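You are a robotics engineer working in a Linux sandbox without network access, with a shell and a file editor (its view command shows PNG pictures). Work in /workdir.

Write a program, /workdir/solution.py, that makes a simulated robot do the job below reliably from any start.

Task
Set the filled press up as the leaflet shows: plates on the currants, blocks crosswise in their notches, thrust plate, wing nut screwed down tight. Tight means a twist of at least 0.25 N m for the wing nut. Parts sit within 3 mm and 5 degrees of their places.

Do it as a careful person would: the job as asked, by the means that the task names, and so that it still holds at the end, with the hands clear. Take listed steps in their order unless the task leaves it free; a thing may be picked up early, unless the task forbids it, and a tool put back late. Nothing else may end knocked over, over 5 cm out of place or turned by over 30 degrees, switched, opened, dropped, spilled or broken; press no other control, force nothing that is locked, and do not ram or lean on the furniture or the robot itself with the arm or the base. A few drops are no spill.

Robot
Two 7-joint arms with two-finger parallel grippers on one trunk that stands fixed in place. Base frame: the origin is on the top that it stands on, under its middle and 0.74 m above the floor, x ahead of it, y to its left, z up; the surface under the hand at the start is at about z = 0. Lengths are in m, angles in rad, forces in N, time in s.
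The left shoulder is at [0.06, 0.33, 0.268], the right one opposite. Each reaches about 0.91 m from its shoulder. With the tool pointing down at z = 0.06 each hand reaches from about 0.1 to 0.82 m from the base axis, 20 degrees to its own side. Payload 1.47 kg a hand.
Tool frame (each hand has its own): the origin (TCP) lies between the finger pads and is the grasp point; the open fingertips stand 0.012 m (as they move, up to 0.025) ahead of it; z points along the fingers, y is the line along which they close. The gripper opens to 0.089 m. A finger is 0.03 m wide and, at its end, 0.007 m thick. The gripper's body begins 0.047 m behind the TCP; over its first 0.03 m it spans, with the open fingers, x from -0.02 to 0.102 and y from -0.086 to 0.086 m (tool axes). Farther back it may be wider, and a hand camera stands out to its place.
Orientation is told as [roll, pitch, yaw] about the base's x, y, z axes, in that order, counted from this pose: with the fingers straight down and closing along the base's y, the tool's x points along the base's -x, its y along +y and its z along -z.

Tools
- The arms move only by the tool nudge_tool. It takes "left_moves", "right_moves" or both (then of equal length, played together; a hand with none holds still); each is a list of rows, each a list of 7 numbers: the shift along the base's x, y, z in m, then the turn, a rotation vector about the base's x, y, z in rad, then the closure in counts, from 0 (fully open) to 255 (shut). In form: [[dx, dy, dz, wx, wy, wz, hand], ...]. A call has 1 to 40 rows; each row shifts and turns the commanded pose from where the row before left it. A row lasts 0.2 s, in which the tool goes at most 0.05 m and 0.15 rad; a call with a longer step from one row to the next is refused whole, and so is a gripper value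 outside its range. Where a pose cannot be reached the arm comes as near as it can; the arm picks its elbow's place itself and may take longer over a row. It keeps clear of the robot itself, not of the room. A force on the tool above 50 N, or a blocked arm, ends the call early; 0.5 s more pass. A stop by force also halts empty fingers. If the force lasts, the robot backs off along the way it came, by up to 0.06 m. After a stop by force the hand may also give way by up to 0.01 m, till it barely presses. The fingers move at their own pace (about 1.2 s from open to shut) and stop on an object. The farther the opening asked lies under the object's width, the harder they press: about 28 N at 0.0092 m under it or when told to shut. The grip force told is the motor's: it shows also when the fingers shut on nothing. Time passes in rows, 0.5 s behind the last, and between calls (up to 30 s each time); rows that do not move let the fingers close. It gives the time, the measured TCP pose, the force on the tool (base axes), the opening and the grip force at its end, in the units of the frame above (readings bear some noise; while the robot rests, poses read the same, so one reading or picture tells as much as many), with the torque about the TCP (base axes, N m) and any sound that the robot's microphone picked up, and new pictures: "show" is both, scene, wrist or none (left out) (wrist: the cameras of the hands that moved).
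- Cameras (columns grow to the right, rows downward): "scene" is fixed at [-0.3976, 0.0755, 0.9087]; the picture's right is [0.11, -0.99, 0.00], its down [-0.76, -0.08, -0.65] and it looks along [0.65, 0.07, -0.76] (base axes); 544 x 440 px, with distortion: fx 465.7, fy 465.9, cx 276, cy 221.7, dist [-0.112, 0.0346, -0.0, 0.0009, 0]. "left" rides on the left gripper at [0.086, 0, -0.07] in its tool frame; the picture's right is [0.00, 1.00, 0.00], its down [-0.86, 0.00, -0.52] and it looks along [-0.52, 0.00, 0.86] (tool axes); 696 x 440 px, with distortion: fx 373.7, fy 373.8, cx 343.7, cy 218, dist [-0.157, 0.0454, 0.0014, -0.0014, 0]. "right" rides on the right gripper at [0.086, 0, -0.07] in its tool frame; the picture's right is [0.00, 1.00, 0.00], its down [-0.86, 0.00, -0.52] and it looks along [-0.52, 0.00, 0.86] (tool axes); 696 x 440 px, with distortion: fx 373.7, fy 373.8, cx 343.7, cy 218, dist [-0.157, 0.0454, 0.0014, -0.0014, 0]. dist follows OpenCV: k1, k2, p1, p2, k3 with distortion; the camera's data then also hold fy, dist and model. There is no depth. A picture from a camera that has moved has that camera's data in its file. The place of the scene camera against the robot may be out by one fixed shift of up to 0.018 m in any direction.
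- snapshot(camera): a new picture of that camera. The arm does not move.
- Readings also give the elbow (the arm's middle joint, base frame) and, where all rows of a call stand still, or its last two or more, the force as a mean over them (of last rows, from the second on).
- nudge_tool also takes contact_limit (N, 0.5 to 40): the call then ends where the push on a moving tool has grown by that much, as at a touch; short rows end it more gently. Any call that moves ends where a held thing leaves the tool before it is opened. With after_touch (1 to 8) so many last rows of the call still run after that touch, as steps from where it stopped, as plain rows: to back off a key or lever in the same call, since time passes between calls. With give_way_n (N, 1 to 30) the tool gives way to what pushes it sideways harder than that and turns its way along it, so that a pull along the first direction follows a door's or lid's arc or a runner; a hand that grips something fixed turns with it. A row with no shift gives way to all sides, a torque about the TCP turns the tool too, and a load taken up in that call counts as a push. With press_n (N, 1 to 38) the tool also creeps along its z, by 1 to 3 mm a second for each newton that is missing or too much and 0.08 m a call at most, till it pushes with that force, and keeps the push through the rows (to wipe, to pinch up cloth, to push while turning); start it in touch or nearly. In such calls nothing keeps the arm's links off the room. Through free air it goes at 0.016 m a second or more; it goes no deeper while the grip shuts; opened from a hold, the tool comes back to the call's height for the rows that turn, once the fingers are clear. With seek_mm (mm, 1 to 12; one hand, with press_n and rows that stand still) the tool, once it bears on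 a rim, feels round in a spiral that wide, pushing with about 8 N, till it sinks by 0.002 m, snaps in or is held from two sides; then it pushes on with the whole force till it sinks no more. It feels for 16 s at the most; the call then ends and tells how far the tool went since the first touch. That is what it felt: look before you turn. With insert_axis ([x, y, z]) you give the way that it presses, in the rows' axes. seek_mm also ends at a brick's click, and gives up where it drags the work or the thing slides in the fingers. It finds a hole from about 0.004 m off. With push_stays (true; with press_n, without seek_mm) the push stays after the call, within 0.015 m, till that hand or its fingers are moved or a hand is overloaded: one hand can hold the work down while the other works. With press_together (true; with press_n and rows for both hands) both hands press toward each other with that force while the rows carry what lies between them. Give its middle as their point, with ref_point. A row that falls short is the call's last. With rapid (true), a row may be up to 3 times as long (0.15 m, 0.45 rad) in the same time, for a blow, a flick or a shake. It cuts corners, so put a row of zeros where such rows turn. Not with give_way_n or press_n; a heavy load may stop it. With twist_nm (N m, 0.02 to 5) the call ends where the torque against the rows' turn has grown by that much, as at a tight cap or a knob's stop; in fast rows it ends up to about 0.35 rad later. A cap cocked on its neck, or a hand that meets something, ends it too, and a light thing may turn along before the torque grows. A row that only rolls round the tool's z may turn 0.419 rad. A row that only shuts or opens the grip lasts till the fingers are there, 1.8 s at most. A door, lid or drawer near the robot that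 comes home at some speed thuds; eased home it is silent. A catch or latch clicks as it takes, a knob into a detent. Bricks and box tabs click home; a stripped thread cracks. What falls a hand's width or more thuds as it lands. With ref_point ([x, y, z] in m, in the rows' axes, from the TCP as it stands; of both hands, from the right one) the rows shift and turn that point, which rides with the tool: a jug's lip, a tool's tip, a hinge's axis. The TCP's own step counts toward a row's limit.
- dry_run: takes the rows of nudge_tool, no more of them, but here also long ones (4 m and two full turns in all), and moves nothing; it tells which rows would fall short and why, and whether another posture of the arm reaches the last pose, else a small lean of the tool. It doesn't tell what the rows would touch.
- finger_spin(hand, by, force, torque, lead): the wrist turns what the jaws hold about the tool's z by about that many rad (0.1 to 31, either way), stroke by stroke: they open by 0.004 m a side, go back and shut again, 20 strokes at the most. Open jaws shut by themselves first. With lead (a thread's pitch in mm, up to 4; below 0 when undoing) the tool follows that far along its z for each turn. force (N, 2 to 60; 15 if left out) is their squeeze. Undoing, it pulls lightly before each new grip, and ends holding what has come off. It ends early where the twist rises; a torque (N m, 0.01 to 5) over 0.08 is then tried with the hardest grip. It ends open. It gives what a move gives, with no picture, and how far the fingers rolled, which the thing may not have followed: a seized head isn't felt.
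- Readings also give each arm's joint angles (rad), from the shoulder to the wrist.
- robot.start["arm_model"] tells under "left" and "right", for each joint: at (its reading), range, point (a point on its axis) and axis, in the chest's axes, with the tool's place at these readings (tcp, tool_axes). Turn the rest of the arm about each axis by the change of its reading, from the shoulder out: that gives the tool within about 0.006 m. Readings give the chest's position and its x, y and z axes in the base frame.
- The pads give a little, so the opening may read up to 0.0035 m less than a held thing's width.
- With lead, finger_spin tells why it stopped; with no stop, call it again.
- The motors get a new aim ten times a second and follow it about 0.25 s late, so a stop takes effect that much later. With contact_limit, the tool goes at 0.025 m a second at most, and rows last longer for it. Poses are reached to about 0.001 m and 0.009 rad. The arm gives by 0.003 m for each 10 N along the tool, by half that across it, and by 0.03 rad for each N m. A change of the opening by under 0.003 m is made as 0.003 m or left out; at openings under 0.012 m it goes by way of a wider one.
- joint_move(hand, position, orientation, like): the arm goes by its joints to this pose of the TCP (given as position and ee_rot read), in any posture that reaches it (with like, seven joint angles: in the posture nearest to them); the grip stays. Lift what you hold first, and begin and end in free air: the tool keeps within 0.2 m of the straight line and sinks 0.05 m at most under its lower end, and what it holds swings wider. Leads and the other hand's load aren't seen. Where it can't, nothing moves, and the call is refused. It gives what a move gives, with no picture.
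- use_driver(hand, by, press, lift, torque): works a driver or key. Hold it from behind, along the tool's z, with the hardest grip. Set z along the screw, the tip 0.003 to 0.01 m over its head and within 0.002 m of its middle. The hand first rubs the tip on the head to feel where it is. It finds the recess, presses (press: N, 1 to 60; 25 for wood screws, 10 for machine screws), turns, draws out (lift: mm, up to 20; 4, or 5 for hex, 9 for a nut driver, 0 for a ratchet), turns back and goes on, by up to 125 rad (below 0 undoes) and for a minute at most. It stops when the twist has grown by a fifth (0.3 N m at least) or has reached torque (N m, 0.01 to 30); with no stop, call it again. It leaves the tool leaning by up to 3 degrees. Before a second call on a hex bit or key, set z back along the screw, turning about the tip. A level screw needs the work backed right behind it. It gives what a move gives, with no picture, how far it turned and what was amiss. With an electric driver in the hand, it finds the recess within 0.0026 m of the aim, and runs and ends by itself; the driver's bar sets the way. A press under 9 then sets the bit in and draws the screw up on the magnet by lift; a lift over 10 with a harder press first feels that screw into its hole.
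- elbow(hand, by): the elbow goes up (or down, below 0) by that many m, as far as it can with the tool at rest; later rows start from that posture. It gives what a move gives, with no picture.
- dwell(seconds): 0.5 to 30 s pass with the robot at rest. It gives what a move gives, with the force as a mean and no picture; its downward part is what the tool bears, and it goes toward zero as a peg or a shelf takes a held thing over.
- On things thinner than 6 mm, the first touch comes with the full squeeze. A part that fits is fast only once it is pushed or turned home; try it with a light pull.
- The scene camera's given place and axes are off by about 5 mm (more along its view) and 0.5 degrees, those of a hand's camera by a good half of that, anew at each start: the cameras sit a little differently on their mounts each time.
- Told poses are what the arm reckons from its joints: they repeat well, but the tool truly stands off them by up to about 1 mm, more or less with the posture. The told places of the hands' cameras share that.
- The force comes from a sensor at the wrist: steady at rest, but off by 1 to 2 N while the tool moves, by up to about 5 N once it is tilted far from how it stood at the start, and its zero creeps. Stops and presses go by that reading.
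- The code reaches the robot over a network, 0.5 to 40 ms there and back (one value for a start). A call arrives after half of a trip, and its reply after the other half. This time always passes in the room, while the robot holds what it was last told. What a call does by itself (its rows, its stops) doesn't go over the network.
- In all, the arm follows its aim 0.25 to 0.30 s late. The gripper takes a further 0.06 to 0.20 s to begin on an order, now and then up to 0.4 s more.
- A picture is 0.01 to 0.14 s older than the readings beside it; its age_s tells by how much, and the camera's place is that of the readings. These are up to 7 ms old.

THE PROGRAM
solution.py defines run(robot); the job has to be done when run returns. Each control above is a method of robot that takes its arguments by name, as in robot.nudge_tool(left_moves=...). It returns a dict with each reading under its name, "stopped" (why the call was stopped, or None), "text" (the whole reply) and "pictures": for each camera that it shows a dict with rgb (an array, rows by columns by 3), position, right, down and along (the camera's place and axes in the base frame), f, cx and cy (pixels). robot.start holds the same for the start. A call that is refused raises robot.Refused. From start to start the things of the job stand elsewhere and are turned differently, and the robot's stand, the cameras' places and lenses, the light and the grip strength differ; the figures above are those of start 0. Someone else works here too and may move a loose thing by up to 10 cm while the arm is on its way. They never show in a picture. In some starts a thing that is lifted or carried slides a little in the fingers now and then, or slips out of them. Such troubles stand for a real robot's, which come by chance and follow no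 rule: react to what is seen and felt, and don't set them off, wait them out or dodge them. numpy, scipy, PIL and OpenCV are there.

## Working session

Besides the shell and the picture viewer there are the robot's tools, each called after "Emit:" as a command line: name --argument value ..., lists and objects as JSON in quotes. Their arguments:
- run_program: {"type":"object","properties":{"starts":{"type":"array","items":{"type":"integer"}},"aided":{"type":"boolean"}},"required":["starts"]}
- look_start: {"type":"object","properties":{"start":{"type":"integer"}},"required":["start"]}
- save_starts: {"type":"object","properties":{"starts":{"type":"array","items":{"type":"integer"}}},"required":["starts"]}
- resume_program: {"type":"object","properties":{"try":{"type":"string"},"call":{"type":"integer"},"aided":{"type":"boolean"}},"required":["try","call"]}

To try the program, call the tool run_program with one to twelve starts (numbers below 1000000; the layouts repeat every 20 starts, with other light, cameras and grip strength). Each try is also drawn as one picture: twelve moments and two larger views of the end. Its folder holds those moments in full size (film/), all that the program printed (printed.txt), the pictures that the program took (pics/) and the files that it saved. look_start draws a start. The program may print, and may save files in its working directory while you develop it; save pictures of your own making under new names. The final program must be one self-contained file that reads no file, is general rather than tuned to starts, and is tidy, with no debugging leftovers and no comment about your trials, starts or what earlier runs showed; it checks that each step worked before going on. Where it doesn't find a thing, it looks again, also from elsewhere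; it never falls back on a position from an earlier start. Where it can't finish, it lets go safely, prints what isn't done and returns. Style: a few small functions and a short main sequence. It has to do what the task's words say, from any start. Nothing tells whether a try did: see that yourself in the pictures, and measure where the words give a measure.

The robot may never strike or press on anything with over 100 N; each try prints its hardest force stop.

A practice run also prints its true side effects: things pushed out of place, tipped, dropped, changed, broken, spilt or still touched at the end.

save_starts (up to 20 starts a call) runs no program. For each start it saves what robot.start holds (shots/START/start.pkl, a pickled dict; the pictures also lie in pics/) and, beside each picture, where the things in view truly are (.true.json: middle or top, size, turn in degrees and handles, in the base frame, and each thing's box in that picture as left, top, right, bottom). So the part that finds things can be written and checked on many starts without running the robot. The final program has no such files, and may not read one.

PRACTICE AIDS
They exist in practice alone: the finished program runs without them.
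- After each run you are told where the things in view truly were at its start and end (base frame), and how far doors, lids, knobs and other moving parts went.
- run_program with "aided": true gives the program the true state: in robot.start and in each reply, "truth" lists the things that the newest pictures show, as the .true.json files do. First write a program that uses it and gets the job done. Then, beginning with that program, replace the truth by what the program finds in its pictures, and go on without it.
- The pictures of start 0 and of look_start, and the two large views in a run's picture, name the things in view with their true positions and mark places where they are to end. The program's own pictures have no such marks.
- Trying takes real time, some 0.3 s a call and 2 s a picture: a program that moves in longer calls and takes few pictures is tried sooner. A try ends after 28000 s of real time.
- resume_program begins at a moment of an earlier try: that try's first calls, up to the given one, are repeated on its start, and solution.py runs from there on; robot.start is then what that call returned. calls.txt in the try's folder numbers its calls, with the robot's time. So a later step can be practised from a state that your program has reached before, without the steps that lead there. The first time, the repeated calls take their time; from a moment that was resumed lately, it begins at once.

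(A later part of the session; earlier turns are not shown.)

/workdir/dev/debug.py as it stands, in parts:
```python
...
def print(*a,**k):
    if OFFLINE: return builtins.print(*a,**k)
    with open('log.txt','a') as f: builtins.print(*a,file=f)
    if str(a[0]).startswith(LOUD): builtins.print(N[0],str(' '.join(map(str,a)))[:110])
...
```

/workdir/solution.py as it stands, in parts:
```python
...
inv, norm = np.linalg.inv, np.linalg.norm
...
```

Emit:
run_program --starts '[406,408,409,410,411,412,415,417,418,419]'

```text
start 406: the program ran to its end; ended at 928 s after 426 calls; force stops 0; side effects: none; picture: runs/040_start406/film.png
truly, at the start (base frame, m): pressing plate middle [0.389, 0.39, 0.016], turned -146.0 degrees; pressing plate middle [0.751, 0.486, 0.016], turned 32.0 degrees; press block middle [0.279, -0.178, 0.012], turned -46.0 degrees; press block middle [0.234, 0.176, 0.012], turned 93.0 degrees; press block middle [0.4, -0.075, 0.012], turned -74.0 degrees; press block middle [0.259, 0.062, 0.012], turned 19.0 degrees; press block middle [0.352, -0.162, 0.012], turned -32.0 degrees; press block middle [0.109, -0.096, 0.012], turned -146.0 degrees; thrust plate middle [0.636, 0.586, 0.009], turned -164.0 degrees; wing nut middle [0.561, 0.306, 0.018], turned -150.0 degrees; juice dish middle [0.417, 0.078, 0.013], turned -135.0 degrees
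truly, at the end (base frame, m): pressing plate middle [0.392, 0.244, 0.14], turned 45.0 degrees; pressing plate middle [0.441, 0.195, 0.14], turned -135.0 degrees; press block middle [0.441, 0.197, 0.172], turned 45.0 degrees; press block middle [0.396, 0.197, 0.186], turned -45.0 degrees; press block middle [0.441, 0.242, 0.186], turned 135.0 degrees; press block middle [0.395, 0.197, 0.158], turned 135.0 degrees; press block middle [0.44, 0.241, 0.158], turned -45.0 degrees; press block middle [0.395, 0.242, 0.172], turned -135.0 degrees; thrust plate middle [0.417, 0.22, 0.207], turned 148.0 degrees; wing nut middle [0.417, 0.219, 0.234], turned -167.0 degrees
Trying again: the press block slipped out of the fingers.
Trying again: the press block was not between the fingers.
The press is set up and the wing nut is tight.

start 408: the program ran to its end; ended at 1004 s after 468 calls; force stops 0; side effects: none; picture: runs/040_start408/film.png
truly, at the start (base frame, m): pressing plate middle [0.496, 0.495, 0.016], turned -102.0 degrees; pressing plate middle [0.635, 0.366, 0.016], turned 173.0 degrees; press block middle [0.224, 0.295, 0.012], turned -92.0 degrees; press block middle [0.196, 0.131, 0.012], turned -99.0 degrees; press block middle [0.082, 0.059, 0.012], turned 112.0 degrees; press block middle [0.355, -0.01, 0.012], turned -3.0 degrees; press block middle [0.363, -0.176, 0.012], turned -139.0 degrees; press block middle [0.205, -0.061, 0.012], turned -156.0 degrees; thrust plate middle [0.688, 0.596, 0.009], turned 51.0 degrees; wing nut middle [0.755, 0.494, 0.018], turned 44.0 degrees; juice dish middle [0.417, 0.078, 0.013], turned -135.0 degrees
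truly, at the end (base frame, m): pressing plate middle [0.442, 0.194, 0.14], turned -135.0 degrees; pressing plate middle [0.393, 0.244, 0.14], turned 45.0 degrees; press block middle [0.441, 0.241, 0.186], turned 136.0 degrees; press block middle [0.395, 0.241, 0.172], turned -135.0 degrees; press block middle [0.395, 0.195, 0.186], turned 136.0 degrees; press block middle [0.44, 0.241, 0.158], turned -45.0 degrees; press block middle [0.44, 0.196, 0.172], turned -135.0 degrees; press block middle [0.395, 0.196, 0.158], turned -45.0 degrees; thrust plate middle [0.418, 0.219, 0.207], turned 6.0 degrees; wing nut middle [0.417, 0.219, 0.234], turned 11.0 degrees
Trying again: the press block slipped out of the fingers.
Trying again: the wing nut slipped out of the fingers.
The press is set up and the wing nut is tight.

start 409: the program ran to its end; ended at 732 s after 357 calls; force stops 0; side effects: none; picture: runs/040_start409/film.png
truly, at the start (base frame, m): pressing plate middle [0.386, 0.45, 0.016], turned -57.0 degrees; pressing plate middle [0.567, 0.299, 0.016], turned -30.0 degrees; press block middle [0.442, -0.064, 0.012], turned -130.0 degrees; press block middle [0.362, -0.02, 0.012], turned -15.0 degrees; press block middle [0.33, -0.2, 0.012], turned -46.0 degrees; press block middle [0.128, 0.126, 0.012], turned -156.0 degrees; press block middle [0.108, -0.084, 0.012], turned 13.0 degrees; press block middle [0.312, -0.099, 0.012], turned -36.0 degrees; thrust plate middle [0.574, 0.543, 0.009], turned -175.0 degrees; wing nut middle [0.785, 0.483, 0.018], turned 27.0 degrees; juice dish middle [0.417, 0.078, 0.013], turned -135.0 degrees
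truly, at the end (base frame, m): pressing plate middle [0.441, 0.194, 0.14], turned -135.0 degrees; pressing plate middle [0.393, 0.243, 0.14], turned 45.0 degrees; press block middle [0.439, 0.196, 0.172], turned -136.0 degrees; press block middle [0.44, 0.241, 0.158], turned -46.0 degrees; press block middle [0.395, 0.242, 0.172], turned 44.0 degrees; press block middle [0.441, 0.241, 0.186], turned -47.0 degrees; press block middle [0.394, 0.196, 0.186], turned 133.0 degrees; press block middle [0.394, 0.197, 0.158], turned -46.0 degrees; thrust plate middle [0.417, 0.219, 0.207], turned 139.0 degrees; wing nut middle [0.417, 0.219, 0.234], turned 4.0 degrees
The press is set up and the wing nut is tight.

start 410: the program ran to its end; ended at 888 s after 426 calls; force stops 0; side effects: none; picture: runs/040_start410/film.png
truly, at the start (base frame, m): pressing plate middle [0.52, 0.465, 0.016], turned 135.0 degrees; pressing plate middle [0.654, 0.315, 0.016], turned -160.0 degrees; press block middle [0.224, 0.226, 0.012], turned 11.0 degrees; press block middle [0.159, 0.105, 0.012], turned -55.0 degrees; press block middle [0.276, 0.06, 0.012], turned -114.0 degrees; press block middle [0.318, -0.077, 0.012], turned 33.0 degrees; press block middle [0.172, -0.036, 0.012], turned -28.0 degrees; press block middle [0.07, -0.117, 0.012], turned 83.0 degrees; thrust plate middle [0.356, 0.392, 0.009], turned -59.0 degrees; wing nut middle [0.756, 0.578, 0.018], turned 39.0 degrees; juice dish middle [0.417, 0.078, 0.013], turned -135.0 degrees; leaflet middle [0.753, 0.158, 0.133], turned -137.0 degrees
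truly, at the end (base frame, m): pressing plate middle [0.441, 0.195, 0.14], turned -135.0 degrees; pressing plate middle [0.392, 0.244, 0.14], turned 45.0 degrees; press block middle [0.395, 0.196, 0.186], turned 136.0 degrees; press block middle [0.394, 0.241, 0.172], turned 45.0 degrees; press block middle [0.439, 0.242, 0.186], turned 136.0 degrees; press block middle [0.394, 0.196, 0.158], turned 135.0 degrees; press block middle [0.439, 0.242, 0.158], turned 136.0 degrees; press block middle [0.44, 0.197, 0.172], turned -134.0 degrees; thrust plate middle [0.417, 0.218, 0.207], turned -99.0 degrees; wing nut middle [0.417, 0.219, 0.234], turned 6.0 degrees
Trying again: the press block slipped out of the fingers.
The press is set up and the wing nut is tight.

start 411: the program ran to its end; ended at 1873 s after 632 calls; force stops 0; side effects: none; picture: runs/040_start411/film.png
truly, at the start (base frame, m): pressing plate middle [0.328, 0.341, 0.016], turned -99.0 degrees; pressing plate middle [0.565, 0.29, 0.016], turned -114.0 degrees; press block middle [0.197, 0.073, 0.012], turned 38.0 degrees; press block middle [0.182, -0.016, 0.012], turned -140.0 degrees; press block middle [0.296, -0.087, 0.012], turned -87.0 degrees; press block middle [0.317, -0.216, 0.012], turned -41.0 degrees; press block middle [0.17, 0.157, 0.012], turned -123.0 degrees; press block middle [0.108, -0.144, 0.012], turned -40.0 degrees; thrust plate middle [0.554, 0.479, 0.009], turned -138.0 degrees; wing nut middle [0.679, 0.385, 0.018], turned -116.0 degrees; juice dish middle [0.346, 0.007, 0.013], turned -135.0 degrees
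truly, at the end (base frame, m): pressing plate middle [0.322, 0.173, 0.14], turned 45.0 degrees; pressing plate middle [0.371, 0.124, 0.14], turned -135.0 degrees; press block middle [0.324, 0.126, 0.186], turned -45.0 degrees; press block middle [0.369, 0.171, 0.186], turned -45.0 degrees; press block middle [0.324, 0.126, 0.158], turned -45.0 degrees; press block middle [0.369, 0.171, 0.158], turned -46.0 degrees; press block middle [0.325, 0.171, 0.172], turned -135.0 degrees; press block middle [0.369, 0.125, 0.172], turned 45.0 degrees; thrust plate middle [0.347, 0.149, 0.207], turned 179.0 degrees; wing nut middle [0.154, -0.364, 0.016], turned 88.0 degrees
Trying again: the press block slipped out of the fingers.
Trying again: the press block slipped out of the fingers.
Trying again: the wing nut slipped out of the fingers.
Trying again: the wing nut slipped out of the fingers.
Not done: wing nut; a wing nut is nowhere to be seen.

start 412: the program ran to its end; ended at 786 s after 373 calls; force stops 0; side effects: none; picture: runs/040_start412/film.png
truly, at the start (base frame, m): pressing plate middle [0.294, 0.38, 0.016], turned 55.0 degrees; pressing plate middle [0.585, 0.295, 0.016], turned 38.0 degrees; press block middle [0.223, 0.11, 0.012], turned -114.0 degrees; press block middle [0.161, -0.161, 0.012], turned -117.0 degrees; press block middle [0.146, -0.002, 0.012], turned 106.0 degrees; press block middle [0.205, 0.207, 0.012], turned 20.0 degrees; press block middle [0.367, -0.158, 0.012], turned -144.0 degrees; press block middle [0.453, -0.025, 0.012], turned -120.0 degrees; thrust plate middle [0.59, 0.499, 0.009], turned -174.0 degrees; wing nut middle [0.736, 0.411, 0.018], turned -92.0 degrees; juice dish middle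 [0.382, 0.042, 0.013], turned -135.0 degrees
truly, at the end (base frame, m): pressing plate middle [0.358, 0.208, 0.14], turned 45.0 degrees; pressing plate middle [0.406, 0.159, 0.14], turned -135.0 degrees; press block middle [0.359, 0.206, 0.172], turned -136.0 degrees; press block middle [0.358, 0.161, 0.186], turned 133.0 degrees; press block middle [0.404, 0.16, 0.172], turned -136.0 degrees; press block middle [0.404, 0.206, 0.186], turned -47.0 degrees; press block middle [0.359, 0.161, 0.158], turned -46.0 degrees; press block middle [0.404, 0.206, 0.158], turned -46.0 degrees; thrust plate middle [0.381, 0.183, 0.207], turned 141.0 degrees; wing nut middle [0.382, 0.184, 0.234], turned 3.0 degrees
The press is set up and the wing nut is tight.

start 415: the program ran to its end; ended at 881 s after 399 calls; force stops 0; side effects: none; picture: runs/040_start415/film.png
truly, at the start (base frame, m): pressing plate middle [0.544, 0.433, 0.016], turned -123.0 degrees; pressing plate middle [0.589, 0.283, 0.016], turned -117.0 degrees; press block middle [0.259, 0.299, 0.012], turned 108.0 degrees; press block middle [0.253, 0.103, 0.012], turned -124.0 degrees; press block middle [0.445, -0.055, 0.012], turned 39.0 degrees; press block middle [0.119, -0.045, 0.012], turned -137.0 degrees; press block middle [0.28, -0.052, 0.012], turned 65.0 degrees; press block middle [0.237, -0.149, 0.012], turned -55.0 degrees; thrust plate middle [0.715, 0.536, 0.009], turned -69.0 degrees; wing nut middle [0.794, 0.455, 0.018], turned -119.0 degrees; juice dish middle [0.417, 0.078, 0.013], turned -135.0 degrees
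truly, at the end (base frame, m): pressing plate middle [0.441, 0.194, 0.14], turned -135.0 degrees; pressing plate middle [0.393, 0.244, 0.14], turned 45.0 degrees; press block middle [0.441, 0.24, 0.186], turned 133.0 degrees; press block middle [0.395, 0.242, 0.172], turned -137.0 degrees; press block middle [0.439, 0.195, 0.172], turned 43.0 degrees; press block middle [0.394, 0.197, 0.186], turned -47.0 degrees; press block middle [0.44, 0.241, 0.158], turned -46.0 degrees; press block middle [0.394, 0.197, 0.158], turned -46.0 degrees; thrust plate middle [0.417, 0.219, 0.207], turned -93.0 degrees; wing nut middle [0.417, 0.219, 0.234], turned -179.0 degrees
Trying again: the press block slipped out of the fingers.
Trying again: the press block slipped out of the fingers.
The press is set up and the wing nut is tight.

start 417: the program ran to its end; ended at 876 s after 407 calls; force stops 0; side effects: none; picture: runs/040_start417/film.png
truly, at the start (base frame, m): pressing plate middle [0.564, 0.108, 0.016], turned -38.0 degrees; pressing plate middle [0.691, -0.124, 0.016], turned -34.0 degrees; press block middle [0.318, 0.117, 0.012], turned 41.0 degrees; press block middle [0.247, -0.06, 0.012], turned 89.0 degrees; press block middle [0.32, -0.002, 0.012], turned -114.0 degrees; press block middle [0.25, -0.189, 0.012], turned -135.0 degrees; press block middle [0.128, 0.006, 0.012], turned -137.0 degrees; press block middle [0.114, -0.131, 0.012], turned 129.0 degrees; thrust plate middle [0.804, 0.037, 0.009], turned 14.0 degrees; wing nut middle [0.678, -0.021, 0.018], turned -1.0 degrees; juice dish middle [0.35, -0.14, 0.013], turned 180.0 degrees
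truly, at the end (base frame, m): pressing plate middle [0.451, -0.006, 0.14], turned 0.0 degrees; pressing plate middle [0.451, -0.075, 0.14], turned -180.0 degrees; press block middle [0.418, -0.04, 0.158], turned 90.0 degrees; press block middle [0.482, -0.04, 0.158], turned 90.0 degrees; press block middle [0.45, -0.073, 0.172], turned -180.0 degrees; press block middle [0.483, -0.04, 0.186], turned -89.0 degrees; press block middle [0.418, -0.041, 0.186], turned -90.0 degrees; press block middle [0.45, -0.008, 0.172], turned -180.0 degrees; thrust plate middle [0.45, -0.04, 0.207], turned -63.0 degrees; wing nut middle [0.45, -0.04, 0.234], turned -15.0 degrees
Trying again: the pressing plate was not between the fingers.
Trying again: the thrust plate slipped out of the fingers.
The press is set up and the wing nut is tight.

start 418: the program ran to its end; ended at 808 s after 394 calls; force stops 0; side effects: none; picture: runs/040_start418/film.png
truly, at the start (base frame, m): pressing plate middle [0.665, 0.031, 0.016], turned 114.0 degrees; pressing plate middle [0.63, -0.132, 0.016], turned 167.0 degrees; press block middle [0.324, 0.051, 0.012], turned -37.0 degrees; press block middle [0.452, 0.116, 0.012], turned 151.0 degrees; press block middle [0.217, -0.066, 0.012], turned 169.0 degrees; press block middle [0.179, 0.033, 0.012], turned 8.0 degrees; press block middle [0.225, -0.207, 0.012], turned -61.0 degrees; press block middle [0.147, -0.181, 0.012], turned -82.0 degrees; thrust plate middle [0.781, 0.203, 0.009], turned -73.0 degrees; wing nut middle [0.78, -0.129, 0.018], turned -72.0 degrees; juice dish middle [0.35, -0.14, 0.013], turned 180.0 degrees
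truly, at the end (base frame, m): pressing plate middle [0.45, -0.075, 0.14], turned 180.0 degrees; pressing plate middle [0.45, -0.005, 0.14], turned 0.0 degrees; press block middle [0.483, -0.04, 0.186], turned -89.0 degrees; press block middle [0.45, -0.009, 0.172], turned -180.0 degrees; press block middle [0.418, -0.041, 0.158], turned -90.0 degrees; press block middle [0.482, -0.04, 0.158], turned 89.0 degrees; press block middle [0.45, -0.073, 0.172], turned 0.0 degrees; press block middle [0.418, -0.041, 0.186], turned -90.0 degrees; thrust plate middle [0.45, -0.041, 0.207], turned -104.0 degrees; wing nut middle [0.45, -0.04, 0.234], turned -13.0 degrees
The press is set up and the wing nut is tight.

start 419: the program ran to its end; ended at 1003 s after 479 calls; force stops 0; side effects: none; picture: runs/040_start419/film.png
truly, at the start (base frame, m): pressing plate middle [0.512, 0.493, 0.016], turned 164.0 degrees; pressing plate middle [0.528, 0.302, 0.016], turned -148.0 degrees; press block middle [0.39, 0.404, 0.012], turned -144.0 degrees; press block middle [0.099, 0.084, 0.012], turned 135.0 degrees; press block middle [0.214, 0.299, 0.012], turned 124.0 degrees; press block middle [0.168, 0.258, 0.012], turned -41.0 degrees; press block middle [0.318, -0.013, 0.012], turned 60.0 degrees; press block middle [0.248, 0.118, 0.012], turned 156.0 degrees; thrust plate middle [0.663, 0.557, 0.009], turned 150.0 degrees; wing nut middle [0.717, 0.422, 0.018], turned 144.0 degrees; juice dish middle [0.382, 0.113, 0.013], turned -135.0 degrees
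truly, at the end (base frame, m): pressing plate middle [0.358, 0.279, 0.14], turned 45.0 degrees; pressing plate middle [0.405, 0.23, 0.14], turned -135.0 degrees; press block middle [0.403, 0.231, 0.172], turned -136.0 degrees; press block middle [0.358, 0.233, 0.186], turned 134.0 degrees; press block middle [0.404, 0.276, 0.186], turned -47.0 degrees; press block middle [0.359, 0.278, 0.172], turned -136.0 degrees; press block middle [0.404, 0.277, 0.158], turned -46.0 degrees; press block middle [0.358, 0.232, 0.158], turned 134.0 degrees; thrust plate middle [0.381, 0.254, 0.207], turned 108.0 degrees; wing nut middle [0.382, 0.254, 0.234], turned -176.0 degrees
Trying again: the press block slipped out of the fingers.
The press is set up and the wing nut is tight.
```

```bash
cd /workdir; cat > /tmp/v.py <<'EOF'
import numpy as np
# dish (x,y,yaw), plates, blocks, thrust, nut : true end values of run 040
D={406:((.417,.078,-135),[(.392,.244,45),(.441,.195,-135)],[(.441,.197,.172,45),(.396,.197,.186,-45),(.441,.242,.186,135),(.395,.197,.158,135),(.44,.241,.158,-45),(.395,.242,.172,-135)],(.417,.22),(.417,.219)),
408:((.417,.078,-135),[(.442,.194,-135),(.393,.244,45)],[(.441,.241,.186,136),(.395,.241,.172,-135),(.395,.195,.186,136),(.44,.241,.158,-45),(.44,.196,.172,-135),(.395,.196,.158,-45)],(.418,.219),(.417,.219)),
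409:((.417,.078,-135),[(.441,.194,-135),(.393,.243,45)],[(.439,.196,.172,-136),(.44,.241,.158,-46),(.395,.242,.172,44),(.441,.241,.186,-47),(.394,.196,.186,133),(.394,.197,.158,-46)],(.417,.219),(.417,.219)),
410:((.417,.078,-135),[(.441,.195,-135),(.392,.244,45)],[(.395,.196,.186,136),(.394,.241,.172,45),(.439,.242,.186,136),(.394,.196,.158,135),(.439,.242,.158,136),(.44,.197,.172,-134)],(.417,.218),(.417,.219)),
412:((.382,.042,-135),[(.358,.208,45),(.406,.159,-135)],[(.359,.206,.172,-136),(.358,.161,.186,133),(.404,.16,.172,-136),(.404,.206,.186,-47),(.359,.161,.158,-46),(.404,.206,.158,-46)],(.381,.183),(.382,.184)),
415:((.417,.078,-135),[(.441,.194,-135),(.393,.244,45)],[(.441,.24,.186,133),(.395,.242,.172,-137),(.439,.195,.172,43),(.394,.197,.186,-47),(.44,.241,.158,-46),(.394,.197,.158,-46)],(.417,.219),(.417,.219)),
417:((.35,-.14,180),[(.451,-.006,0),(.451,-.075,-180)],[(.418,-.04,.158,90),(.482,-.04,.158,90),(.45,-.073,.172,-180),(.483,-.04,.186,-89),(.418,-.041,.186,-90),(.45,-.008,.172,-180)],(.45,-.04),(.45,-.04)),
418:((.35,-.14,180),[(.45,-.075,180),(.45,-.005,0)],[(.483,-.04,.186,-89),(.45,-.009,.172,-180),(.418,-.041,.158,-90),(.482,-.04,.158,89),(.45,-.073,.172,0),(.418,-.041,.186,-90)],(.45,-.041),(.45,-.04)),
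419:((.382,.113,-135),[(.358,.279,45),(.405,.23,-135)],[(.403,.231,.172,-136),(.358,.233,.186,134),(.404,.276,.186,-47),(.359,.278,.172,-136),(.404,.277,.158,-46),(.358,.232,.158,134)],(.381,.254),(.382,.254))}
for s,(d,P,B,T,N) in D.items():
    c=np.array(N); y=d[2]; e=[np.linalg.norm(np.array(T)-c)]; a=[]
    def off(p,yaw,r,want):
        n=np.array([-np.sin(np.radians(want)),np.cos(np.radians(want))])
        e.append(min(np.linalg.norm(np.array(p)-c-k*r*n) for k in (1,-1))); a.append(abs((yaw-want+90)%180-90))
    for x,yy,w in P: off((x,yy),w,.0347,y)
    for x,yy,z,w in B: off((x,yy),w,.032,y+(0 if z==.172 else 90))
    print(s,'max off %.1f mm, %d deg'%(1000*max(e),max(a)))
EOF
python3 /tmp/v.py; cat runs/040_start411/printed.txt; tail -3 runs/040_start411/calls.txt; ls runs/040_start411/film; cmp solution.py <(python3 - <<'EOF'
print(open('/workdir/solution.py').read(),end='')
EOF
); grep -n -i -E "debug|pickle|open\(|truth|start [0-9]|trial|TODO" solution.py; cp solution.py /tmp/final_040.py
```

```text
406 max off 1.7 mm, 0 deg
408 max off 1.5 mm, 1 deg
409 max off 1.5 mm, 2 deg
410 max off 1.0 mm, 1 deg
412 max off 1.5 mm, 2 deg
415 max off 2.1 mm, 2 deg
417 max off 1.2 mm, 1 deg
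418 max off 1.0 mm, 1 deg
419 max off 2.1 mm, 2 deg
Trying again: the press block slipped out of the fingers.
Trying again: the press block slipped out of the fingers.
Trying again: the wing nut slipped out of the fingers.
Trying again: the wing nut slipped out of the fingers.
Not done: wing nut; a wing nut is nowhere to be seen.
627 1869.8 s joint_move
628 1871.4 s joint_move
629 1873.1 s joint_move
00_0s.png
01_35s.png
02_104s.png
03_172s.png
04_294s.png
05_425s.png
06_592s.png
07_832s.png
08_1095s.png
09_1383s.png
10_1642s.png
11_1873s.png
```

View /workdir/runs/040_start411/film.png

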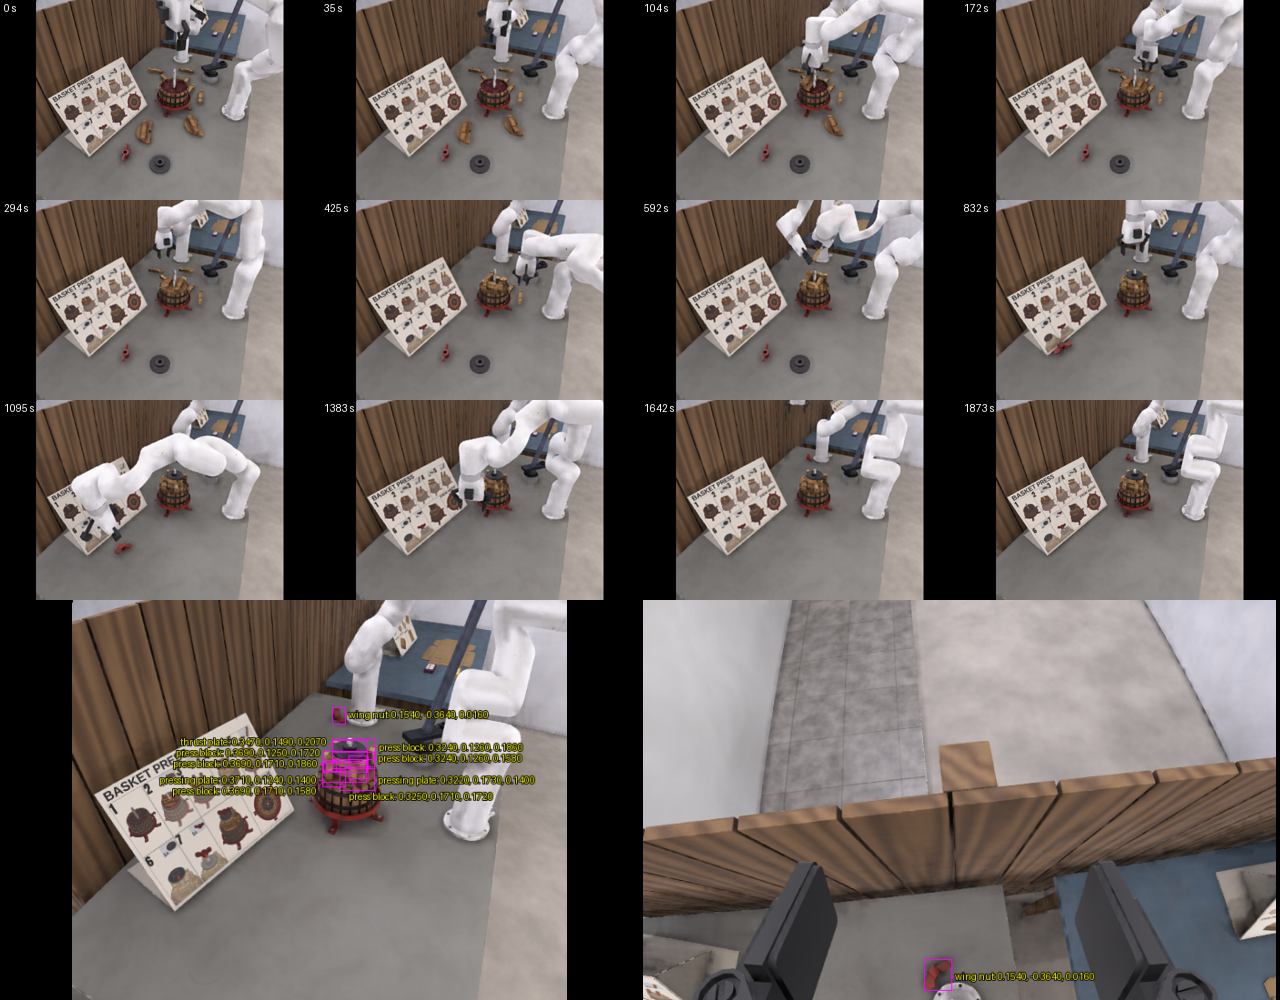

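View /workdir/runs/040_start419/film.png

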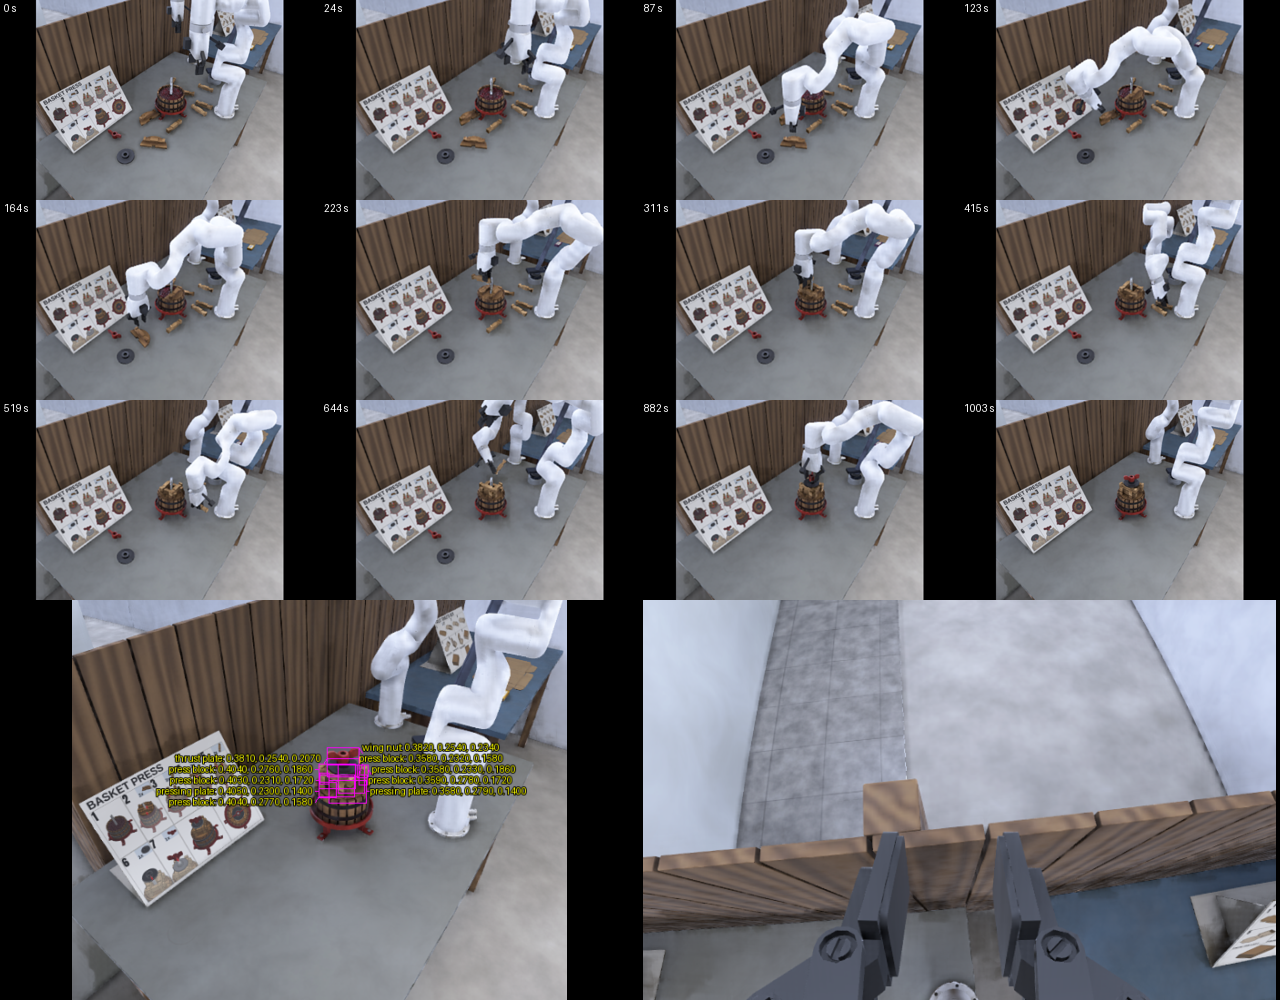

